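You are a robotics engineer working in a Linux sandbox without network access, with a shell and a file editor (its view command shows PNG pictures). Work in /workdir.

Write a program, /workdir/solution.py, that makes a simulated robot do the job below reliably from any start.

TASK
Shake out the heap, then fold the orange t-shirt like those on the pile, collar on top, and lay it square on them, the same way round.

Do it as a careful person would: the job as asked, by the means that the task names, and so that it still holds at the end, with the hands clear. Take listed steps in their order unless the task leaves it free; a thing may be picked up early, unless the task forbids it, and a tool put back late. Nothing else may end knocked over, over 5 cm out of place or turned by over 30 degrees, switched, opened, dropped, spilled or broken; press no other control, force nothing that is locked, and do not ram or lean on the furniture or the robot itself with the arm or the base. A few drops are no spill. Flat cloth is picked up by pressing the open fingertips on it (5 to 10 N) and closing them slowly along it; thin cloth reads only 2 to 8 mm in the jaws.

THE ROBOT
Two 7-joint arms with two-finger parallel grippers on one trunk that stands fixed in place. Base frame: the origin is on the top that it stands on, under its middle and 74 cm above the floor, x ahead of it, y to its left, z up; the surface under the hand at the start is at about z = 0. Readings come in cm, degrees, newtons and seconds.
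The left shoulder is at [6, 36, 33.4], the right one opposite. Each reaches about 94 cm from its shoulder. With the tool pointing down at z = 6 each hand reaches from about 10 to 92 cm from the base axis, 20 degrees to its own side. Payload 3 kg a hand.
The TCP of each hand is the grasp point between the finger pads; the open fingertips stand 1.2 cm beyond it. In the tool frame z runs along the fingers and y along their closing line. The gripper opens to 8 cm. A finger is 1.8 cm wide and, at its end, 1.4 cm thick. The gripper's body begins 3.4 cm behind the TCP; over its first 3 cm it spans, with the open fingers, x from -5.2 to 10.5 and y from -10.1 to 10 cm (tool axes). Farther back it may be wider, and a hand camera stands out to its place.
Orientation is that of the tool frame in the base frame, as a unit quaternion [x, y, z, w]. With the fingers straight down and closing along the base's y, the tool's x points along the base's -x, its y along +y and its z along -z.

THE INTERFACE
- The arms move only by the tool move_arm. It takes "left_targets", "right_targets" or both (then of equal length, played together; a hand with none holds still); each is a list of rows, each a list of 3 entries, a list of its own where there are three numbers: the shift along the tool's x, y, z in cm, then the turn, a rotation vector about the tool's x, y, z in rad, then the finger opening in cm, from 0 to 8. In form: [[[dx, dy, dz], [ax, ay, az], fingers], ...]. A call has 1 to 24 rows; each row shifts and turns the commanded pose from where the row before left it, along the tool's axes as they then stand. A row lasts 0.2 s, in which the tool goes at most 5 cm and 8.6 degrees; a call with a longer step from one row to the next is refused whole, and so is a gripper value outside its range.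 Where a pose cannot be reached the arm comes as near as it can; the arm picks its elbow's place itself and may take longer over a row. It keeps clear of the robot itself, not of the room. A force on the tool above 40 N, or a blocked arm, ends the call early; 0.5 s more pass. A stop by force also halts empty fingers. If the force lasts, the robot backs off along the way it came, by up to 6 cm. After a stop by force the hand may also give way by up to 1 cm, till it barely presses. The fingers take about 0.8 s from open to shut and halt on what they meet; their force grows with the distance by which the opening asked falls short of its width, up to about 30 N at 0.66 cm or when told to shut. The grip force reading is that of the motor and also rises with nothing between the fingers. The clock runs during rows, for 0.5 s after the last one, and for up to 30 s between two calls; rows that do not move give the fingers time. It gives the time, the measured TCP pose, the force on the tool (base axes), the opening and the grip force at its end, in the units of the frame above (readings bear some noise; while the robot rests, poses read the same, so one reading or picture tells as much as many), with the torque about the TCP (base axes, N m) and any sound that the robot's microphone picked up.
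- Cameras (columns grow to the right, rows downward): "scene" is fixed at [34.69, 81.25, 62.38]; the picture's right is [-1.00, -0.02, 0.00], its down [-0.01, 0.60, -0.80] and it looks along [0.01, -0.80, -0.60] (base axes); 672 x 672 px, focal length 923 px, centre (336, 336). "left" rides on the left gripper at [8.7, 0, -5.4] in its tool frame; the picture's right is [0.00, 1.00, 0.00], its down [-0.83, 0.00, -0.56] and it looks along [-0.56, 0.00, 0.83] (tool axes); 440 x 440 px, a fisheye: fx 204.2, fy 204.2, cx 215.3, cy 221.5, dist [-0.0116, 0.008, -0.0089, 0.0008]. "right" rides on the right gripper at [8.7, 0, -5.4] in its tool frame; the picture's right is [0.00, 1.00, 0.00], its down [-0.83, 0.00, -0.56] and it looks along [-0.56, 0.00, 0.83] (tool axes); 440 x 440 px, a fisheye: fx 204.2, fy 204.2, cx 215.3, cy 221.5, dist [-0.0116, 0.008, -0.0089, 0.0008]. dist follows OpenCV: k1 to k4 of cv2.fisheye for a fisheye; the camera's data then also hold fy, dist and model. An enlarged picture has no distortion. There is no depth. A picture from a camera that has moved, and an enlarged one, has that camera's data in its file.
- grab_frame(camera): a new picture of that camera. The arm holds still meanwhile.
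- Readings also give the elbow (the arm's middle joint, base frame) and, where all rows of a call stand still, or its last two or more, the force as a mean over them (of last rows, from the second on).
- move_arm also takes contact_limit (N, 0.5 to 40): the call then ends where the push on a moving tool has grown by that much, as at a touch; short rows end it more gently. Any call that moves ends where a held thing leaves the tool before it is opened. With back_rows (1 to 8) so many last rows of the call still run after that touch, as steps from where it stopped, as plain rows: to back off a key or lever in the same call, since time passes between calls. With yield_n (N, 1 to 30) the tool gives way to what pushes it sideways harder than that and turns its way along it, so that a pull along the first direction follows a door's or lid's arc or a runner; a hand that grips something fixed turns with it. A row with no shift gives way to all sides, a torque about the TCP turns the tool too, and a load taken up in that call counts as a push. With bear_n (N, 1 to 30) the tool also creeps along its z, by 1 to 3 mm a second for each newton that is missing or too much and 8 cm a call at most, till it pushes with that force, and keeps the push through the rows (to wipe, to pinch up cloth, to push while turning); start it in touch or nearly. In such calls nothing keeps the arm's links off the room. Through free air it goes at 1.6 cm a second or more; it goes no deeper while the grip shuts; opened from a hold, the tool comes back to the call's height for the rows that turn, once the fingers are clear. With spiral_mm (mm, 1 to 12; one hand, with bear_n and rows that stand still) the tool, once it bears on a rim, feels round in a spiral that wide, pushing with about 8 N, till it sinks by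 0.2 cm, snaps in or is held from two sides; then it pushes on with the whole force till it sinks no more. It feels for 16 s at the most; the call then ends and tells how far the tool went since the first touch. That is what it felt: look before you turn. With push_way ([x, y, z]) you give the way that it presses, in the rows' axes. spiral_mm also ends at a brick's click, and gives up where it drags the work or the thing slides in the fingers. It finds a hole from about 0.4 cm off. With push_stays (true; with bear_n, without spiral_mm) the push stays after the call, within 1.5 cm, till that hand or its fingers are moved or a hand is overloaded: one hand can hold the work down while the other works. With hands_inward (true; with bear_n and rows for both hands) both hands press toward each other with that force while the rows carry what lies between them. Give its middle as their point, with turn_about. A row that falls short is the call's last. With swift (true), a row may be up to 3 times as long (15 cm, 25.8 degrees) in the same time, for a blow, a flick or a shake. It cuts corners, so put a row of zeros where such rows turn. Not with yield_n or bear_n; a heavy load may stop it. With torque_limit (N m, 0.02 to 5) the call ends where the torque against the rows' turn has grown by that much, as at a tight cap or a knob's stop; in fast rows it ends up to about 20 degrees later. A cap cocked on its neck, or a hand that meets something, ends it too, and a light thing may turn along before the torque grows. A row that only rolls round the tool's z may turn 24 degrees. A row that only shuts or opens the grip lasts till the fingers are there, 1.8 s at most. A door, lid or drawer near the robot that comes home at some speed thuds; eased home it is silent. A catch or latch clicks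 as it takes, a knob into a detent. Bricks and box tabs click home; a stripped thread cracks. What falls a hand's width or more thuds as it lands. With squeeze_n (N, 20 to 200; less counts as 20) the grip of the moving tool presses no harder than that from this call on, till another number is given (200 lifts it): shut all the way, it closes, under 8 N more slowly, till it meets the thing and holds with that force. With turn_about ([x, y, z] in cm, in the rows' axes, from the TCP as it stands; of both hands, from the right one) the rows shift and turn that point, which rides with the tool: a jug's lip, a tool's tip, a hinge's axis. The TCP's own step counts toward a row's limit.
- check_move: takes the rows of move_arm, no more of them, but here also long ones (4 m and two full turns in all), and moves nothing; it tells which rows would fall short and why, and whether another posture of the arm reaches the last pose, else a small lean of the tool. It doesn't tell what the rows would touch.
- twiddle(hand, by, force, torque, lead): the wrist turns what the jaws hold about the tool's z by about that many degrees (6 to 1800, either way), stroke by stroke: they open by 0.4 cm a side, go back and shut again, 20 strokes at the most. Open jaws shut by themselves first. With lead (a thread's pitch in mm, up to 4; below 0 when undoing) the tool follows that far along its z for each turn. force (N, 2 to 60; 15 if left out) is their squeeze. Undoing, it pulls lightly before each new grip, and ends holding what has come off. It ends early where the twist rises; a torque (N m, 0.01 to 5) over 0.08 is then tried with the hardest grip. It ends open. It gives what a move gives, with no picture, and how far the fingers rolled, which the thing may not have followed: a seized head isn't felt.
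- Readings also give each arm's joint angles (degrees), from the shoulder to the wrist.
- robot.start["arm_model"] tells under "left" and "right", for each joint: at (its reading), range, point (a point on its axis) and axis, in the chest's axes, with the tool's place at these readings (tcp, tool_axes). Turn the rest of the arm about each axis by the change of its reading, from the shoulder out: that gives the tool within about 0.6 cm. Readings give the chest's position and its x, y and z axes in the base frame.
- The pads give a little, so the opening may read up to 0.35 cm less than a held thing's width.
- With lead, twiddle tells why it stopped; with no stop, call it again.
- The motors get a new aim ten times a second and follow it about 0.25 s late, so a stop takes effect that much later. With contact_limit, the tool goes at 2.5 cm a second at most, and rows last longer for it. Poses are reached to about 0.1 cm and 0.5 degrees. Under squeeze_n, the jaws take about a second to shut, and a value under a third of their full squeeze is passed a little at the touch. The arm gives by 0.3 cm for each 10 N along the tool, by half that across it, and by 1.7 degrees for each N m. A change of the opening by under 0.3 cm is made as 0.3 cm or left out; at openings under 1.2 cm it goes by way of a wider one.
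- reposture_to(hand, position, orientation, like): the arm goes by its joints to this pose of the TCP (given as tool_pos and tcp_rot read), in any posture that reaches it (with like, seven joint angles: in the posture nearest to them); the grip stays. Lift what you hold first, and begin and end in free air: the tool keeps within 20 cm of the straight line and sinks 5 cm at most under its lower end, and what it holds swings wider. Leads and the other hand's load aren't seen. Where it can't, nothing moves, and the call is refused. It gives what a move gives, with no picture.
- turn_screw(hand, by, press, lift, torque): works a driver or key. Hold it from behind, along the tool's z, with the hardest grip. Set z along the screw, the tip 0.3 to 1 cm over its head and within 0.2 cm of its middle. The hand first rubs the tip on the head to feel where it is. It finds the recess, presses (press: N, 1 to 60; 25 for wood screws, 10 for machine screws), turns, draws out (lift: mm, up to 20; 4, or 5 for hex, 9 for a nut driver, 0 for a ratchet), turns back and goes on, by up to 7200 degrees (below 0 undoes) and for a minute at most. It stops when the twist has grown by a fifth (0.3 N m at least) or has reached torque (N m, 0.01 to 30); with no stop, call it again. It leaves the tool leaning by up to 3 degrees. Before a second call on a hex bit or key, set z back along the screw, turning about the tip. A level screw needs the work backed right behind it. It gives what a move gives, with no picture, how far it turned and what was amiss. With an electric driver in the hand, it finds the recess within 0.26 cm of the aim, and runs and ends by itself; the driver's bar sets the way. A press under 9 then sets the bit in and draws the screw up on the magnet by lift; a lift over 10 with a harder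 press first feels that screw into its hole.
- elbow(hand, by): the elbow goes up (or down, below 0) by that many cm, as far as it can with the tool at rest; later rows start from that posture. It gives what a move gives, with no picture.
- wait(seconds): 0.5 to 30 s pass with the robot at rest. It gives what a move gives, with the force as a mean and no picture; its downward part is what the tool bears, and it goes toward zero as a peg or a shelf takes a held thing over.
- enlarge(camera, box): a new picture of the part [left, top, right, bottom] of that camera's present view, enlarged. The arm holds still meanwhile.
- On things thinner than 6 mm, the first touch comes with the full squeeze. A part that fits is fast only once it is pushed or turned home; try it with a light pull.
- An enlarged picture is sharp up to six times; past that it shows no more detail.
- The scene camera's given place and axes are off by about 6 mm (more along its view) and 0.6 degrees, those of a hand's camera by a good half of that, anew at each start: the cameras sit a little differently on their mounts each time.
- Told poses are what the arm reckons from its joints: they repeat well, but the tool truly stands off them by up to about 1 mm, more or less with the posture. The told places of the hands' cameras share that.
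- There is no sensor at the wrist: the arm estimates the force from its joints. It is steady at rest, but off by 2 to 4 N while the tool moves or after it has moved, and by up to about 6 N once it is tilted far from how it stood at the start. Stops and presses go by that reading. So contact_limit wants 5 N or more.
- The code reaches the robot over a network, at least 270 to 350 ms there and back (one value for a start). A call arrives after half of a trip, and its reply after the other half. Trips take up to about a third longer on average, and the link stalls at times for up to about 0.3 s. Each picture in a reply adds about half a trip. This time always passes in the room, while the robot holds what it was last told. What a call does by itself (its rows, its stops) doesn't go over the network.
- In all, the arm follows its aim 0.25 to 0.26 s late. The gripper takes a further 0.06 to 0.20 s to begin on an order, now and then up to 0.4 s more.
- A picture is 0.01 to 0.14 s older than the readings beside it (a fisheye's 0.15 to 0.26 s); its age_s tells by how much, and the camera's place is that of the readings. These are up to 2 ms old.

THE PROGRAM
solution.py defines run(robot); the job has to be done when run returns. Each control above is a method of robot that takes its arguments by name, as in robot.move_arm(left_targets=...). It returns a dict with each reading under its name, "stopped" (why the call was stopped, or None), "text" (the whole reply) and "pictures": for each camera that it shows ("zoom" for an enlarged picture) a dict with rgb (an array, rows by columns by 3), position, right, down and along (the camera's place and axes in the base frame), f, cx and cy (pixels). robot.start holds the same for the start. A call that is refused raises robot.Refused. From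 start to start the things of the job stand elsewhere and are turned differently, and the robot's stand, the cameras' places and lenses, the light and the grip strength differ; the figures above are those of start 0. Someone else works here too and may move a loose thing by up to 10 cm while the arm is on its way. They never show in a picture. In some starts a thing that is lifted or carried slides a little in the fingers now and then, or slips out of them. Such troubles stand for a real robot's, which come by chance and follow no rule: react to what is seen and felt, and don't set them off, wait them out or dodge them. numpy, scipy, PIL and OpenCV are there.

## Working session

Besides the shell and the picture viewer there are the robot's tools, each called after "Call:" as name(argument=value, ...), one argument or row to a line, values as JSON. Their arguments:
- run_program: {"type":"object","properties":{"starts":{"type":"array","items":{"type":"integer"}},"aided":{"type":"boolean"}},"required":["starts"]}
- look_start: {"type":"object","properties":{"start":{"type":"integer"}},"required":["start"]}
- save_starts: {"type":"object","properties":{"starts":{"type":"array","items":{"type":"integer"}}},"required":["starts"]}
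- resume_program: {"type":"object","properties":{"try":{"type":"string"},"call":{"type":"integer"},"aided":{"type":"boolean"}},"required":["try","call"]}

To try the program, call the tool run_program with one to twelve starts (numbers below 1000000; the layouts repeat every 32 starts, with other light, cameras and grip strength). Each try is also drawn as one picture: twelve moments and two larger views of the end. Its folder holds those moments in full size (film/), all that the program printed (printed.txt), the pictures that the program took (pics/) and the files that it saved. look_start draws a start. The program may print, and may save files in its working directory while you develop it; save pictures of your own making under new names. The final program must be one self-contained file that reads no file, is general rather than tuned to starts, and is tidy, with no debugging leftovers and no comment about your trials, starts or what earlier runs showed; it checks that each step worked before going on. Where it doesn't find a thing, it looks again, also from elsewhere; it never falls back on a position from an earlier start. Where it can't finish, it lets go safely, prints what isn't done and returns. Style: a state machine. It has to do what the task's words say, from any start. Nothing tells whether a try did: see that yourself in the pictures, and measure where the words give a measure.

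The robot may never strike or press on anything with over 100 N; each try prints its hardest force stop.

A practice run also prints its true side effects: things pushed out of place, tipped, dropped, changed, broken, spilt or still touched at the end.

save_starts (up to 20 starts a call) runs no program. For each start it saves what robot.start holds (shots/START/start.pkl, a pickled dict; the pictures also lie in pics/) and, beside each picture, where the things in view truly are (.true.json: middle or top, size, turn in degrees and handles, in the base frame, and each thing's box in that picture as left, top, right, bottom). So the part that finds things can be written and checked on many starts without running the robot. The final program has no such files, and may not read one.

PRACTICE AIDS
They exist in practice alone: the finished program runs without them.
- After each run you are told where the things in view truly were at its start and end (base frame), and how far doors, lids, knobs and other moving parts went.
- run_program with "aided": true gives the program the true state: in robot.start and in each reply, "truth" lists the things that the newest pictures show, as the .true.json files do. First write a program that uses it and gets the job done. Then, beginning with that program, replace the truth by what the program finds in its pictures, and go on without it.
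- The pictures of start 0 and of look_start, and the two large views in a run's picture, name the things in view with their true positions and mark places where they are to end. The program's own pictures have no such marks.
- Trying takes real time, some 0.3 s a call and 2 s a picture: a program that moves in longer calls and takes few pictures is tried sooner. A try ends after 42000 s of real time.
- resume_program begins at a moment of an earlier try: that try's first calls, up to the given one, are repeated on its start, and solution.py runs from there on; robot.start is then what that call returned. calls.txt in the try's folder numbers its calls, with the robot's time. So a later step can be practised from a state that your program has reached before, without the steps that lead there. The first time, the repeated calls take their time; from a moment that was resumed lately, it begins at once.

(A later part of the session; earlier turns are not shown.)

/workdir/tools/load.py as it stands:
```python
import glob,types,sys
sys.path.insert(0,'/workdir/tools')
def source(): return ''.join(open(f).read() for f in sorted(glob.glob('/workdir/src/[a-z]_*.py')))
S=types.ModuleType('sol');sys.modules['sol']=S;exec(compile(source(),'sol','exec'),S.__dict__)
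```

```bash
cd /workdir; sed -n 310,600p src/d_task.py
```

```text
        self.carry(plan[1:-1])
        self.shake()
        self.carry([{h: aim.to(aim.place + [0, 2, -12]) for h, aim in hanging.items()},
                    {h: aim.to(aim.place + [0, 2, 6]) for h, aim in drawn_out.items()}, drawn_out])
        self.let_go(drawn_out)
        self.shirt_near = vec(x, end + 22)
        return "inspect"

    def shake_open(self):
        """Holds the shirt up by two ends, shakes it open, and lays it down away from the robot."""
        ends = dict(zip(HANDS, self.ends))
        inward = {h: self.shirt.inward(ends[h]) for h in HANDS}
        grips = {h: self.off_the_pile(ends[h] + 2.4 * inward[h], inward[h]) for h in HANDS}
        # Close to the wall, there is room only for the gripper's narrow side.
        closing = {h: bearing(inward[h]) if grips[h][0] < self.room.wall - 9.5 else 0.0 for h in HANDS}
        span = min(np.linalg.norm(grips["left"] - grips["right"]) + 0.5, SLEEVE_SPAN - 3)
        turns = {h: wrapped(-SIDE[h] * 90 - bearing(inward[h])) for h in HANDS}
        y = max(0.0, self.pile_edge() + 22)
        far = min(60.0, self.room.wall - 11)

        def plan_for(yaws, share, near):
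            after = {h: yaws[h] + share * turns[h] for h in HANDS}
            lay = [(max(near + 5, 32), 50), (near, 35), (far, max(near + 33 - far, 7)), (far, 7)]
            return ([{h: Aim(at(grips[h], PRESS_HEIGHT), yaws[h], 4.0, exact=True) for h in HANDS}]
                    + [pair(x, y, z, span, after) for x, z in lay])

        choices = list(product(turns_of(closing), (1, 0.4), (0, 3, 6)))
        plan = self.easiest([plan_for(yaws, share, np.clip(far - 24, 18, 31) + more) for yaws, share, more in choices],
                            [20 * (1 - share) + 3 * more for _, share, more in choices])
        self.take(plan)
        self.carry([{h: aim.to(at(aim.place, 20), gap=0.0) for h, aim in plan[0].items()}, plan[1]])
        self.shake()
        self.carry(plan[2:])
        self.let_go(HANDS)
        self.shirt_near = vec((plan[2]["left"].place[0] + far) / 2 + 2, y)
        return "inspect"

    def turn_over(self):
        """Shakes the shirt by its sides at the hem, and spreads it back up with the collar toward the robot."""
        hem, outline = self.hem, self.shirt.outline
        outward = {h: SIDE[h] * leftward(left_of(hem.up)) for h in HANDS}
        grips = {}
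        for hand in HANDS:
            beside = hem.middle + HEM_MARGIN * hem.up + (hem.width / 2 + 1) * outward[hand]
            grips[hand] = outline[np.argmin(np.linalg.norm(outline - beside, axis=1))] - EDGE_BITE * outward[hand]
        span = np.linalg.norm(grips["left"] - grips["right"]) - 2 * EDGE_DRIFT + 0.6
        turn = wrapped(90 - bearing(outward["left"]))
        # The hands swivel with the held corners, first into the hanging cloth's plane, so that these don't twist.
        swivels = (90, 180) if hem.up[0] > 0 else (-90, 0)
        hang = hem.length - HEM_MARGIN - 0.5
        far = min(max(self.room.wall - 9, 49), self.room.wall - 4.3, 60)

        def plan_for(yaws, share, near):
            hanging, laid = ({h: yaws[h] + turn + SIDE[h] * share * swivel for h in HANDS} for swivel in swivels)
            y = max(0.0, self.pile_edge() + 20, self.pile_edge(near + 8, near + 32) + 27)
            # The collar swings in, and touches down while the hands are already drawing away.
            swing = [(18, 12), (18, 8), (0, 3), (0, 2.5), (7.5, -0.5), (14, -6)]
            # What there is no room for is turned back at the hem.
            spare = max(near - 2 + hang - far, 0)
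            return ([{h: Aim(at(grips[h], PRESS_HEIGHT), yaws[h], 3.5, exact=True) for h in HANDS}]
                    + [pair(near + x, y, hang + z, span, hanging) for x, z in swing]
                    + [pair(far, y, 3.0 + spare, span, laid), pair(far - max(spare - 3, 0), y, 2.6, span, laid)])

        choices = list(product(turns_of(dict.fromkeys(HANDS, closing_along(outward["left"]))), (1, 0.75, 0),
                               (0, 1.5, 3, 5, 8)))
        plan = self.easiest([plan_for(yaws, share, max(9.0, far - hang - 8) + more) for yaws, share, more in choices],
                            [40 * (1 - share) + 5 * more for _, share, more in choices])
        self.take(plan, drift={h: -EDGE_DRIFT * outward[h] for h in HANDS})
        self.carry([{h: aim.to(at(self.arms.place(h)[:2] + 6 * hem.up, 22), gap=0.0,
                               yaw=(aim.yaw + plan[1][h].yaw) / 2) for h, aim in plan[0].items()}, plan[1]])
        self.shake()
        self.carry([plan[2], {**plan[2], "rows": 2}])
        self.carry(plan[3:], speed=9.5, swift=True)
        self.let_go(HANDS)
        self.spread = Spread(np.mean([plan[-2][h].place[:2] for h in HANDS], 0) - [hang, 0], vec(1, 0))
        self.shirt_near = self.spread.place(SHIRT_LENGTH / 2, 0)
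        self.left_to_do = "the shirt is not folded or laid on the pile"
        return "inspect_sides"

    # ------------------------------------------------------------ states: folding

    def inspect_sides(self):
        """Looks at the shirt lying back up, and chooses whether to lay it anew or what to fold."""
        since_laid = list(takewhile(lambda step: step != "turn_over", self.history[::-1]))
        folds = {side: since_laid.count(f"fold_side {side}") for side in HANDS}
        shirt = self.find_shirt(0.6 + 0.15 * sum(map(bool, folds.values())))
        reach = {side: self.fold_line(side, SHIRT_LENGTH) if folds[side] else SHIRT_HALF_WIDTH - 0.5 for side in HANDS}
        self.spread = spread = fit_spread(shirt, self.spread, (reach["left"] - reach["right"]) / 2)
        self.shirt_near = spread.place(spread.length / 2, 0)
        if find_sun(shirt) is not None and not since_laid:
            return self.start_afresh(spread.place(CUFF_DOWN, CUFF_ASIDE))
        if spread.length < 30 or abs(bearing(spread.down)) > 20 or self.troubles > 3:
            return self.start_afresh(spread.place(CUFF_DOWN, -CUFF_ASIDE))
        hidden = min(self.cuff(side)[1] for side in HANDS) < SHIRT_HALF_WIDTH + 3
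        askew = not spread.collar_shows or abs(bearing(spread.down)) > 9 or (RELAY_HIDDEN and hidden)
        if askew and not since_laid and self.history.count("turn_over") < 3:
            length = min(spread.length, self.room.wall - 3 - spread.top[0])
            self.hem = Hem(spread.place(length, 0), -spread.down, 2 * SHIRT_HALF_WIDTH, length=max(length, 41))
            return "turn_over"
        for self.side in HANDS:
            if self.overhangs(self.side) and folds[self.side] < 3:
                return "fold_side"
        return "fold_hem"

    def fold_side(self):
        """Folds what lies beyond one side's fold line onto the back, one hand at the cuff and one at the hem."""
        spread, way = self.spread, SIDE[self.side]

        def plan_for(points, yaws):
            grips, ends = {}, {}
            for hand, (down, aside) in points.items():
                line = self.fold_line(self.side, down)
                end = min(2 * line - (aside - EDGE_BITE - EDGE_DRIFT), line - 3)
                grips[hand] = Aim(at(spread.place(down, way * (aside - EDGE_BITE)), PRESS_HEIGHT), yaws[hand], 3.5,
                                  exact=True)
                ends[hand] = Aim(at(spread.place(down, way * end), 2.8 - 0.2 * way), yaws[hand], 0.0)
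            return [grips, ends]

        plans, drawbacks = [], []
        for higher in (0, 2.5):
            points = self.overhangs(self.side, CUFF_DOWN - higher)
            for hands in [("left",), ("right",), *permutations(HANDS)][:2 * len(points)]:
                for yaws in turns_of(dict.fromkeys(hands, bearing(spread.down))):
                    plans.append(plan_for(dict(zip(hands, points)), yaws))
                    drawbacks.append(2 * higher + 60 * (len(points) - len(hands)))
        plan = self.easiest(plans, drawbacks)
        self.take(plan, drift=dict.fromkeys(plan[0], -EDGE_DRIFT * way * left_of(spread.down)))
        self.carry(arc(self.arms.aims, plan[1], 8))
        self.let_go(plan[0])
        return "inspect_sides"

    def fold_hem(self):
        """Takes the strip by its two folded edges near the hem, and folds the lower half up over the back."""
        spread = self.spread
        outward = {h: SIDE[h] * left_of(spread.down) for h in HANDS}

        def drifts(yaw):
            closing = heading(yaw + 90)
            return {h: -closing * np.sign(closing @ outward[h]) for h in HANDS}

        def plan_for(yaws, down):
            edges = {h: self.edge(h, down, down - 1, down + 1)[1] for h in HANDS}
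            drift = drifts(yaws["left"])
            end_down = 2 * self.room.pile.length + 6.6 - down
            end_aside = min(sum(edges.values()), self.room.pile.width) / 2 - 1.4
            return [{h: Aim(at(spread.place(down - drift[h] @ spread.down, SIDE[h] * (edges[h] - 1.0)), 2.7), yaws[h],
                            3.5, tuple(10 * outward[h]), exact=True) for h in HANDS},
                    {h: Aim(at(spread.place(end_down, SIDE[h] * end_aside), 4.2), yaws[h], 0.0,
                            tuple(10 * outward[h] + 15 * spread.down)) for h in HANDS}]

        lowest = min(spread.length - 2.8, self.room.wall - 5.5 - spread.top[0])
        choices = [(yaws, less) for skew, less in product((-42, 42, -28, 28), (0, 1.5, 3, 4.5))
                   for yaws in turns_of(dict.fromkeys(HANDS, bearing(spread.down) + skew))]
        plan = self.easiest([plan_for(yaws, lowest - less) for yaws, less in choices],
                            [3 * less for _, less in choices])
        self.take(plan, drift=drifts(plan[0]["left"].yaw))
        self.carry(arc(self.arms.aims, plan[1], 14), speed=4.0)
        self.let_go(HANDS, 2.5)
        self.shirt_near = spread.place(self.room.pile.length / 2, 0)
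        self.left_to_do = "the shirt is folded but not laid on the pile"
        return "inspect_packet"

    # ------------------------------------------------------------ states: laying it on the pile

    def inspect_packet(self):
        """Measures the pile once more, and the folded shirt lying face down."""
        with suppress(Trouble):
            self.find_pile()
        pile, shirt = self.room.pile, self.find_shirt(1.3)
        self.packet = packet = box_around(shirt, -self.spread.down)
        if pile.covers(packet.centre):
            return "check"
        if packet.length > 30 and self.history.count("fold_hem") < 3:
            return "inspect_sides"
        if (abs(packet.length - pile.length - PILE_RIM) < 3.5 and abs(packet.width - pile.width) < 4
                and packet.excess(shirt.outline) < 4 and self.troubles <= 3):
            return "stack"
        return self.start_afresh(packet.place(packet.length / 2, packet.width / 2))

    def stack(self):
        """Lifts the folded shirt by its fold, and lays it on the pile collar first, which turns its front up."""
        packet, pile = self.packet, self.room.pile
        floor = PILE_HEIGHT * pile.covers(packet.centre)
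        span, hang, splay = np.clip(packet.width - 3, 13.4, 15), packet.length - 0.5, 8
        fold, across = packet.place(1.6 - packet.length / 2, 0), leftward(left_of(packet.forward))
        turn = wrapped(bearing(pile.forward) - bearing(packet.forward), 180)

        def over_pile(ahead, z, yaws):
            places = {h: pile.place(ahead - pile.length / 2, SIDE[h] * (span / 2 + 0.2)) for h in HANDS}
            reach = np.linalg.norm(places["left"] - self.room.shoulders["left"][:2])
            cramped = max(places["left"][0] - self.room.wall + 8, places["right"][0] - self.room.wall + 8,
                          1.3 * (reach - 88), 0)
            return {h: Aim(at(places[h] - cramped * pile.forward, PILE_HEIGHT + z), yaws[h] + turn, 0.0,
                           tuple(splay * SIDE[h] * left_of(pile.forward))) for h in HANDS}

        def plan_for(yaws, early):
            grips = {h: Aim(at(fold + SIDE[h] * span / 2 * across, floor + 2.8), yaws[h], 6.0,
                            tuple(splay * SIDE[h] * across - (5 if floor else 10) * packet.forward), exact=True)
                     for h in HANDS}
            lift = [{h: aim.to(at(aim.place[:2] + back * packet.forward + 0.2 * SIDE[h] * across, z), gap=0.0,
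                               lean=tuple(splay * SIDE[h] * across)) for h, aim in grips.items()}
                    for back, z in ((4, floor + 10), (9, floor + 19), (6, PILE_HEIGHT + hang + 3))]
            lay = [(hang + 2.5, hang + 3), (hang + 1.5, hang + 0.3), (hang - 2.5, hang - 2.2), (hang - 9, hang - 9),
                   (6.2 + early, 5.6 + early), (3.4 + early, 3.2 + early)]
            return [grips] + lift + [over_pile(ahead, z, yaws) for ahead, z in lay]

        choices = list(product(turns_of(dict.fromkeys(HANDS, closing_along(packet.forward))), (0, 1.3, 2.6, 4)))
        plan = self.easiest([plan_for(*choice) for choice in choices], [5 * early for _, early in choices])
        self.take(plan, drift=dict.fromkeys(HANDS, 2.6 * packet.forward), force=9.0)
        self.carry(plan[1:5], speed=4.0)
        self.carry(plan[5:], slack=4.0, speed=3.0)
        self.shirt_near, self.last_look = pile.centre, "check"
        self.let_go(HANDS, 3.5)
        return "check"

    def check(self):
        """Compares the laid shirt with the pile under it."""
        pile = self.room.pile
        shirt = self.find_shirt(PILE_HEIGHT + 1.8)
        self.packet = laid = box_around(shirt, pile.forward)
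        sizes = vec(laid.length - pile.length, laid.width - pile.width) - PILE_RIM
        edges = np.abs(pile.local(laid.centre)) + np.abs(sizes) / 2
        askew = abs(wrapped(bearing(laid.forward) - bearing(pile.forward)))
        # The print lies at its place only if the front is smooth and the collar is neither bent down nor aside.
        sun = find_sun(shirt)
        smooth = sun is not None and np.abs(laid.local(sun) - [laid.length / 2 - SUN_DOWN, 0]).max() < 1.6
        neat = smooth and np.abs(sizes).max() < 1.9 and laid.excess(shirt.outline) < 1.5
        if neat and edges.max() < 2.0 and askew < 8:
            self.left_to_do = None
            return "done"
        self.left_to_do = "the shirt does not lie neat and square on the pile"
        if neat and self.history.count("stack") < 3:
            return "stack"
        if self.arms.readings["time_s"] > TIME_FOR_FRESH_STARTS:
            return "done"
        return self.start_afresh(laid.place(laid.length / 2, -laid.width / 2))

    # ------------------------------------------------------------ states: trouble

    def recover(self):
        """Takes whatever is still held back the way it came, lets go, and has the shirt looked at again."""
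        trail, self.trail = self.trail, []
        if trail and any(self.arms.gap(hand) > 0.05 for hand in trail[0]):
            reached = np.argmin([sum(np.linalg.norm(aim.place - self.arms.place(h)) for h, aim in step.items())
                                 for step in trail])
            self.arms.move(trail[max(reached - 1, 0)::-1])
        busy = [hand for hand in HANDS if self.arms.gap(hand) < 2.5 or self.arms.place(hand)[2] < 10]
        if busy:
            self.arms.move([{h: self.arms.aims[h].to(self.arms.place(h) + [0, 0, 1]) for h in busy}], keep_lean=True)
            self.let_go(busy)
        return self.last_look

    def give_up(self):
        """Opens the hands where they are and lifts them clear."""
        for hand in HANDS:
            with suppress(Trouble):
                self.let_go([hand])
        return "done"

    def run(self, state="survey"):
        while state != "done":
            if state in self.LOOKING_STATES:
                self.last_look = state
                if self.troubles > 12 or (self.arms.readings["time_s"] > TIME_LIMIT and state != "check"):
                    state = "give_up"
            try:
                following = getattr(self, state)()
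                if state not in self.LOOKING_STATES and state != "recover":
                    self.history.append(f"{state} {self.side}" if state == "fold_side" else state)
                    self.troubles = 0
            except Trouble as trouble:
                print(f"{state}: {trouble}")
                self.troubles += 1
                following = "recover" if self.troubles <= 14 else "give_up"
            state = following
        print(f"Not done: {self.left_to_do}." if self.left_to_do else "The shirt lies folded on the pile.")


def run(robot):
    Job(robot).run()
```

```bash
cd /workdir; cat src/b_vision.py
```

```text
# ---------------------------------------------------------------- seeing

def project(camera, points):
    """Pixel columns and rows of base-frame points; far outside where they can't be seen."""
    rays = np.asarray(points, float) - camera["position"]
    x, y, z = (rays @ np.asarray(camera[axis]) for axis in ("right", "down", "along"))
    if camera.get("model") == "fisheye":
        radius = np.hypot(x, y) + 1e-9
        angle = np.arctan2(radius, z)
        bent = angle * np.polyval([*camera["dist"][::-1], 1.0], angle ** 2) / radius
        u, v, unseen = camera["f"] * bent * x, camera["fy"] * bent * y, angle > 1.05
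    else:
        depth = np.maximum(z, 1e-6)
        u, v, unseen = camera["f"] * x / depth, camera["f"] * y / depth, z <= 0
    return np.where(unseen, -1e3, u + camera["cx"]), np.where(unseen, -1e3, v + camera["cy"])


class PlanView:
    """A picture redrawn as seen from straight above, true for things at one height.

    Rows run along x, columns along y. Colours are judged against the bare table's.
    """
    SCALE = 6.0

    def __init__(self, picture, height, box, table_colour=None):
        x0, x1, y0, y1 = box
        self.origin = vec(x0, y0)
        self.xs = np.arange(x0, x1, 1 / self.SCALE)
        self.ys = np.arange(y0, y1, 1 / self.SCALE)
        x, y = np.meshgrid(self.xs, self.ys, indexing="ij")
        u, v = project(picture, np.stack([x, y, np.full_like(x, height)], -1))
        rows, columns = picture["rgb"].shape[:2]
        self.seen = (u >= 0) & (v >= 0) & (u <= columns - 1) & (v <= rows - 1)
        self.rgb = cv2.remap(np.ascontiguousarray(picture["rgb"]), u.astype("f4"), v.astype("f4"),
                             cv2.INTER_LINEAR, borderMode=cv2.BORDER_REPLICATE)
        smooth = cv2.GaussianBlur(self.rgb.astype("f4"), (0, 0), 1.0) + 2
        self.table_colour = np.median(smooth[self.seen], 0) if table_colour is None else table_colour
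        self.red, self.green, self.blue = np.moveaxis(np.log(smooth / self.table_colour), -1, 0)

    def orange(self):
        return self.seen & (self.red - self.green > 0.42)

    def yellow(self):
        return self.seen & (self.green - self.blue > 0.55) & (self.red - self.green < 0.42)

    def teal(self):
        return self.seen & (self.green - (self.red + self.blue) / 2 > 0.085) & (self.red < self.green - 0.06)

    def places(self, mask):
        return self.origin + np.argwhere(mask) / self.SCALE

    def pixels(self, places):
        return (np.asarray(places) - self.origin) * self.SCALE

    def blobs(self, mask, least_area):
        """The connected patches of a mask, largest first, without holes or specks."""
        disc = cv2.getStructuringElement(cv2.MORPH_ELLIPSE, (3, 3))
        mask = cv2.morphologyEx(mask.astype("u1"), cv2.MORPH_OPEN, disc)
        mask = cv2.morphologyEx(mask, cv2.MORPH_CLOSE, disc, iterations=2)
        contours, _ = cv2.findContours(mask, cv2.RETR_EXTERNAL, cv2.CHAIN_APPROX_NONE)
        shapes = [Shape(self, contour) for contour in contours
                  if cv2.contourArea(contour) > least_area * self.SCALE ** 2]
        return sorted(shapes, key=lambda shape: -shape.area)


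class Shape:
    """A patch in a plan view, with its outline running anticlockwise in even steps."""
    STEP = 0.25

    def __init__(self, view, contour):
        self.view = view
        self.mask = cv2.drawContours(np.zeros(view.seen.shape, "u1"), [contour], 0, 1, -1) > 0
        self.points = view.places(self.mask)
        self.area = len(self.points) / view.SCALE ** 2
        self.centre = self.points.mean(0)
        line = view.origin + contour[:, 0, ::-1] / view.SCALE
        if cv2.contourArea(line.astype("f4"), oriented=True) < 0:
            line = line[::-1]
        line = ndimage.gaussian_filter1d(line, 1.5, axis=0, mode="wrap")
        line = np.vstack([line, line[:1]])
        run = np.r_[0, np.cumsum(np.linalg.norm(np.diff(line, axis=0), axis=1))]
        even = np.arange(0, run[-1], self.STEP)
        self.outline = np.stack([np.interp(even, run, line[:, k]) for k in (0, 1)], 1)
        inside, outside = ndimage.distance_transform_edt(self.mask), ndimage.distance_transform_edt(~self.mask)
        self.depths = (inside - outside - np.where(self.mask, 0.5, -0.5)) / view.SCALE

    def depth(self, places):
        """How far inside the outline the places lie (below 0: outside)."""
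        pixels = self.view.pixels(places)
        return ndimage.map_coordinates(self.depths, np.atleast_2d(pixels).T, order=1, mode="nearest")

    def along(self, distance):
        """For each outline point, the point that far on along the outline."""
        return np.roll(self.outline, -round(distance / self.STEP), axis=0)

    def turning(self, reach):
        """How sharply the outline bends at each point, judged over that reach; convex is above 0."""
        before, after = self.outline - self.along(-reach), self.along(reach) - self.outline
        cross = before[:, 0] * after[:, 1] - before[:, 1] * after[:, 0]
        return np.degrees(np.arctan2(cross, (before * after).sum(1)))

    def corners(self, reach=3.0, least_turn=45.0):
        """Indices of the outline's convex corners."""
        turning = self.turning(reach)
        peak = ndimage.maximum_filter1d(turning, 2 * round(reach / self.STEP) + 1, mode="wrap")
        return np.flatnonzero((turning >= peak) & (turning > least_turn))

    def inward(self, corner, reach=6.0):
        """The way from a corner into the cloth behind it."""
        return unit(self.points[np.linalg.norm(self.points - corner, axis=1) < reach].mean(0) - corner)

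    def farthest(self, way):
        return self.outline[np.argmax(self.outline @ way)]


@dataclass
class Box:
    """A folded shirt's footprint; forward points to its collar."""
    centre: np.ndarray
    forward: np.ndarray
    length: float
    width: float

    def place(self, ahead, aside):
        return self.centre + ahead * self.forward + aside * left_of(self.forward)

    def local(self, places):
        return (np.asarray(places)[..., :2] - self.centre) @ np.stack([self.forward, left_of(self.forward)], 1)

    def excess(self, places):
        """How far the farthest of these places lies outside the box."""
        return float(np.max(np.abs(self.local(places)) - vec(self.length, self.width) / 2))

    def covers(self, place):
        return self.excess(place) < 0

    def corners(self):
        return np.array([self.place(a * self.length / 2, b * self.width / 2) for a in (1, -1) for b in (1, -1)])


def box_around(shape, forward):
    """The box round a folded shirt, squared up with its two long sides."""
    forward = unit(forward)
    for _ in range(3):
        axes = np.stack([forward, left_of(forward)], 1)
        ahead, aside = ((shape.outline - shape.centre) @ axes).T
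        middle = np.abs(ahead - (ahead.max() + ahead.min()) / 2) < 0.33 * np.ptp(ahead)
        sides = [np.polyfit(ahead[middle & half], aside[middle & half], 1) for half in (aside > 0, aside < 0)]
        (slope_left, left), (slope_right, right) = sides
        forward = unit(forward + (slope_left + slope_right) / 2 * left_of(forward))
    core = np.abs(aside - (left + right) / 2) < 0.4 * (left - right)
    front, back = ahead.max(), np.median(ahead[core & (ahead < 0)])
    centre = shape.centre + axes @ [(front + back) / 2, (left + right) / 2]
    return Box(centre, axes[:, 0], front - back, left - right)


def find_pile(view):
    """The top shirt of the pile. Its collar is at the end where the shoulders cut the corners off."""
    shapes = view.blobs(view.teal(), 250)
    if not shapes:
        return None
    shape = shapes[0]
    _, (a, b), angle = cv2.minAreaRect(shape.outline.astype("f4"))
    axis = heading(angle if a > b else angle + 90)
    ahead = shape.points @ axis
    if np.sum(ahead > ahead.max() - 1.5) > np.sum(ahead < ahead.min() + 1.5):
        axis = -axis
    box = box_around(shape, axis)
    return box if shape.area > 0.85 * box.length * box.width else None


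def table_end(view, axis, way):
    """Where the blue top gives way to wall or floor, going along a base axis (way: 1 or -1)."""
    things = ndimage.binary_dilation(view.orange() | view.teal() | (view.green < -0.9), iterations=4)
    pallor = np.ma.array(2 * (view.red - view.blue) + view.green, mask=things | ~view.seen)
    profile = np.ma.median(pallor, axis=1 - axis).filled(np.nan)[::way]
    places = (view.xs, view.ys)[axis][::way]
    step = np.nan_to_num(profile[10:] - profile[:-10])
    if step.max() < 0.35:
        return None
    first = np.argmax(step > 0.35)
    near = profile[first:first + 22]
    return float(places[first + np.argmax(near > (near[0] + np.nanmedian(near[-6:])) / 2)])


@dataclass
class Hem:
    """A straight, square end as wide as the shirt. up points from it into the shirt."""
    middle: np.ndarray
    up: np.ndarray
    width: float
    error: float = 0.0
    length: float = SHIRT_LENGTH    # of the cloth from there to the collar


def find_hems(shape):
    """The outline's ends that look like the hem, best first."""
    outline, hems = shape.outline, []
    corners = shape.corners(3.0, 40)
    for i in corners:
        for j in corners:
            edge = np.roll(outline, -i, axis=0)[:(j - i) % len(outline) + 1]
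            if not 24 < np.linalg.norm(edge[-1] - edge[0]) < 35 or len(edge) * Shape.STEP > 40:
                continue
            core = edge[10:-10]
            way = np.linalg.svd(core - core.mean(0), full_matrices=False)[2][0]
            way = way * np.sign(way @ (edge[-1] - edge[0]))
            axes = np.stack([way, left_of(way)], 1)
            steps = np.arange(10, 30)
            first, second = ((outline[k % len(outline)] - core.mean(0)) @ axes for k in (i - steps, j + steps))
            if min(first[-1, 1], second[-1, 1]) < 5.0:
                continue
            low, high = np.median(first[:, 0]), np.median(second[:, 0])
            ends = [core.mean(0) + side * way for side in (low, high)]
            error = (np.abs((core - core.mean(0)) @ axes[:, 1]).max() + np.ptp(first[:, 0]) / 2
                     + np.ptp(second[:, 0]) / 2 + abs(high - low - 2 * SHIRT_HALF_WIDTH) / 2
                     + np.maximum(-shape.depth(ends) - 0.8, 0).sum())
            hems.append(Hem((ends[0] + ends[1]) / 2, axes[:, 1], high - low, error))
    return sorted(hems, key=lambda hem: hem.error)


@dataclass
class Spread:
    """The shirt lying straight: the middle between its collar's points, and the way to its hem."""
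    top: np.ndarray
    down: np.ndarray
    length: float = SHIRT_LENGTH
    collar_shows: bool = False

    def place(self, down, aside):
        return self.top + np.multiply.outer(down, self.down) + np.multiply.outer(aside, left_of(self.down))

    def local(self, places):
        return ((np.asarray(places) - self.top) @ np.stack([self.down, left_of(self.down)], 1)).T


def find_collar(shape, down):
    """The middle between the collar's two points: a shallow notch at the top end, between sloping shoulders."""
    hull = cv2.convexHull(shape.outline.astype("f4"))[:, 0].astype(float)
    notches = []
    for a, b in zip(hull, np.roll(hull, -1, axis=0)):
        middle, inward = (a + b) / 2, left_of(unit(b - a))
        notch = -shape.depth(middle)[0]
        shoulders = -shape.depth([middle + 8 * way * unit(b - a) for way in (1, -1)])
        if 6.5 < np.linalg.norm(b - a) < 11.5 and inward @ down > 0.9 and 0.25 < notch < 1.8 and shoulders.min() > 0.7:
            notches.append((notch, middle))
    return max(notches, key=lambda found: found[0])[1] if notches else None


def fit_spread(shape, guess, offset=0.0):
    """Finds the collar, and aims the middle line from there between the sides at the far end.

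    offset tells how far the middle between the sides lies to the left of the shirt's own middle.
    """
    collar = find_collar(shape, guess.down)
    down, aside = guess.local(shape.points)
    top = collar
    if collar is None:
        top = guess.place(down.min(), 0 if guess.collar_shows else aside[down < down.min() + 3].mean())
    lower = np.abs(down - down.max() + 6.5) < 3
    end = guess.place(down[lower].mean(), aside[lower].mean() - offset)
    spread = Spread(top, unit(end - top), collar_shows=guess.collar_shows or collar is not None)
    down, aside = spread.local(shape.outline)
    return replace(spread, length=float(np.median(down[down > down.max() - 3])))


def find_sun(shape):
    """The middle of the print's yellow sun, if the shirt shows its front."""
    points = shape.view.places(shape.view.yellow() & ndimage.binary_erosion(shape.mask, iterations=4))
    return np.median(points, 0) if len(points) > 1.5 * PlanView.SCALE ** 2 else None


def far_ends(shape):
    """The two points of the outline that lie farthest apart, the left one first."""
    hull = cv2.convexHull(shape.outline.astype("f4"))[:, 0].astype(float)
    apart = np.linalg.norm(hull[:, None] - hull[None], axis=2)
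    ends = hull[list(np.unravel_index(apart.argmax(), apart.shape))]
    return ends[np.argsort(-ends[:, 1])]


def next_ends(shape):
    """For a shirt that was laid out askew: the corner that hung lowest, and the held end farther from it."""
    turning = shape.turning(3.0)
    lowest = shape.outline[np.argmax(0.08 * turning - shape.outline[:, 0])]
    held = max((shape.farthest(vec(0.8, side)) for side in (1, -1)), key=lambda end: np.linalg.norm(end - lowest))
    return np.array(sorted([lowest, held], key=lambda end: -end[1]))


def flaps(shape):
    """Sharp corners that stand out of the outline, as cuffs do, best first.

    Each comes with the way along its straighter edge and the way from that edge into the cloth.
    """
    sharpness = np.minimum(shape.turning(2.0), shape.turning(4.0))
    found = []
    for index in shape.corners(2.0, 35):
        corner = shape.outline[index]
        edges = []
        for way in (1, -1):
            run = shape.outline[(index + way * np.arange(2, 28)) % len(shape.outline)]
            along = unit(run[-1] - run[0])
            edges.append((np.abs((run - run[0]) @ left_of(along)).max(), along, way * left_of(along)))
        _, along, inward = min(edges, key=lambda edge: edge[0])
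        found.append((sharpness[index] + 3 * np.linalg.norm(corner - shape.centre), corner, along, inward))
    return [flap[1:] for flap in sorted(found, key=lambda flap: -flap[0])]
```

```bash
cd /workdir; cat tools/build.py tools/hooks.py tools/x_var.py; cat tools/mockall.sh; wc tools/mock.py
```

```text
import glob,sys
# build.py final | build.py "dict(stop=[..],resume=('013_start0',24))" [extra.py]
src=''.join(open(f).read() for f in sorted(glob.glob('/workdir/src/[a-z]_*.py')))
if sys.argv[1]!='final':
    src+=open('/workdir/tools/hooks.py').read().replace('__CFG__',sys.argv[1])
    for f in sys.argv[2:]: src+=open(f).read()
open('/workdir/solution.py','w').write(src);compile(src,'s','exec');print(len(src.split('\n')),'lines')


# ======== dev hooks
import pickle, os, re, sys, time, copy
np.set_printoptions(precision=1, suppress=True, linewidth=200)
CFG = __CFG__
START = int(re.search(r'start(\d+)', os.getcwd()).group(1))
class Spy:
    def __init__(s, robot, n):
        s.r = robot; s.start = robot.start; s.Refused = robot.Refused; s.n = n; s.pics = []; s.tag = ''; s.t = 0; s.truth = None
    def __getattr__(s, name):
        def call(**kw):
            s.n += 1
            r = getattr(s.r, name)(**kw)
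            s.t = r.get('time_s', s.t)
            for k, p in r.get('pictures', {}).items():
                s.truth = r.get('truth'); s.pics.append(dict(p, tag=s.tag, truth=s.truth, call=s.n, cam=kw.get('camera'), zoom=k == 'zoom'))
            if 'left_tool_pos' in r:
                extra = [k for k in r if 'short' in k or 'reach' in k or 'clear' in k or 'sound' in k or 'heard' in k]
                f = lambda v: ','.join('%.1f' % x for x in v)
                A = getattr(s, 'arms', None)
                open('log.txt', 'a').write(f"{s.n} {s.tag} {name} t={s.t} n={len(kw.get('left_targets') or kw.get('right_targets') or [])} " + ' '.join(
                    f"{h[0].upper()}({f(r[h+'_tool_pos'])}) g{r[h+'_finger_gap']} F({f(r[h+'_contact_force'])}) J({','.join('%.0f'%x for x in r[h+'_joint angles'][:6])})" for h in HANDS)
                    + f" {r['stopped'] or ''} {[(k, r[k]) for k in extra] or ''}\n")
            return r
        return call
def say(*a):
    open('notes.txt', 'a').write(' '.join(str(x) for x in a) + '\n')
def shirt_truth(spy):
    for t in spy.truth or []:
        if t['name'].startswith('orange'): return t
class Stop(Exception): pass
def run(robot):
    res = CFG.get('resume')
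    if res:
        d = pickle.load(open(f'/workdir/runs/{res[0]}/state{res[1]}.pkl', 'rb'))
        spy = Spy(robot, res[1]); now = robot.start; spy.start = d.pop('start'); job = Job(spy)
        first = d.pop('state'); job.arms.readings = d.pop('readings'); job.arms.aims = d.pop('aims'); job.room.__dict__.update(d.pop('room')); job.__dict__.update(thaw(d))
        job.room.pile = thaw(job.room.pile); job.arms.aims = thaw(job.arms.aims); first = CFG.get('first', first)
    else:
        spy = Spy(robot, 0); job = Job(spy); first = None
    t0 = time.time(); trail = []
    def wrap(name):
        inner = getattr(job, name)
        def state():
            spy.tag = name
            d = {k: freeze(v) for k, v in job.__dict__.items() if k not in ('arms', 'room') and not callable(v)}
            d.update(start=spy.start, state=name, readings=job.arms.readings, aims=freeze(job.arms.aims), room=freeze(job.room.__dict__))
            pickle.dump(d, open(f'state{spy.n}.pkl', 'wb'))
            trail.append(f'{name}@{spy.n}')
            say('==', name, 'call', spy.n, 't', spy.t, 'real %.0f' % (time.time() - t0))
            if name in CFG.get('stop', ()) or sum(t.startswith(name + '@') for t in trail) > CFG.get('limit', {}).get(name, 99) or time.time() - t0 > CFG.get('real', 1e9): raise Stop
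            try: return inner()
            except Trouble as e: say('   TROUBLE', e); raise
            finally:
                pickle.dump(spy.pics, open('pics.pkl', 'wb'))
                for k in ('ends', 'hem', 'spread', 'packet'):
                    if getattr(job, k, None) is not None and repr(getattr(job, k)) != seen.get(k): seen[k] = repr(getattr(job, k)); say('  ', k, re.sub(r'(\.\d\d)\d+', r'\1', seen[k]).replace('array', '').replace('np.float64', ''))
                t = shirt_truth(spy)
                if name == 'inspect_sides': say('   cuffs', [np.array(job.cuff(h)) for h in HANDS], 'over', [np.array(job.overhangs(h)).ravel() for h in HANDS])
                if name in ('inspect_packet', 'check') and job.packet: say('   excess %.1f' % job.packet.excess(job.shirt.outline), 'off', job.room.pile.local(job.packet.centre), 'turn %.1f' % (bearing(job.packet.forward) - bearing(job.room.pile.forward)), 'pile %.1f %.1f' % (job.room.pile.length, job.room.pile.width), 'sun', (lambda p: p is not None and job.packet.local(p) - [job.packet.length / 2, 0])(find_sun(job.shirt)))
                if t and name in job.LOOKING_STATES: say('   open', t['lies_open'], 'top', t['top_z'], 'neck', t.get('neck'))
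        setattr(job, name, state)
    seen = {}
    for name in STATES: wrap(name)
    if 'setup' in globals(): setup(job, spy)
    try: job.run(first) if first else job.run()
    except Stop: pass
    print(' '.join(trail), 't', spy.t, 'real %.0f' % (time.time() - t0))
def freeze(v):
    if isinstance(v, dict): return {k: freeze(x) for k, x in v.items()}
    if type(v).__name__ == 'PlanView': return ('obj', 'PlanView', dict(origin=v.origin))
    if type(v).__name__ == 'Shape': return ('obj', 'Shape', freeze({k: (x.astype('f4') if k == 'depths' else x) for k, x in v.__dict__.items() if k not in ('mask',)}))
    if type(v).__name__ in ( 'Box', 'Aim', 'Hem', 'Spread'): return ('obj', type(v).__name__, freeze(v.__dict__))
    if isinstance(v, list): return [freeze(x) for x in v]
    return v
def thaw(v):
    if isinstance(v, dict): return {k: thaw(x) for k, x in v.items()}
    if isinstance(v, list): return [thaw(x) for x in v]
    if isinstance(v, tuple) and len(v) == 3 and isinstance(v[0], str) and v[0] == 'obj':
        o = object.__new__(globals()[v[1]]); o.__dict__.update(thaw(v[2])); return o
    return v
STATES = ['survey', 'inspect', 'hang', 'shake_open', 'turn_over', 'inspect_sides', 'fold_side', 'fold_hem', 'inspect_packet', 'stack', 'check', 'recover', 'give_up']
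RELAY_HIDDEN = START in (386, 391, 406)
LOOSE = START in (384, 387, 391, 393, 398, 413)
say('variant relay', RELAY_HIDDEN, 'loose', LOOSE)
def setup(job, spy):
    inner = job.stack
    def stack():
        if LOOSE and not job.troubles: BALLS_APART[21, 21] -= 5
        try: return inner()
        finally: BALLS_APART[21, 21] = 11.4
    job.stack = stack
cd /workdir/tools; (OMP_NUM_THREADS=1 python3 mock.py $(seq 0 15) > /tmp/m1.txt 2>&1 &  OMP_NUM_THREADS=1 python3 mock.py $(seq 16 31) > /tmp/m2.txt 2>&1; wait); cat /tmp/m1.txt /tmp/m2.txt | grep -v "^The shirt lies" | cut -c1-${1:-330}
  81  286 6164 tools/mock.py
```

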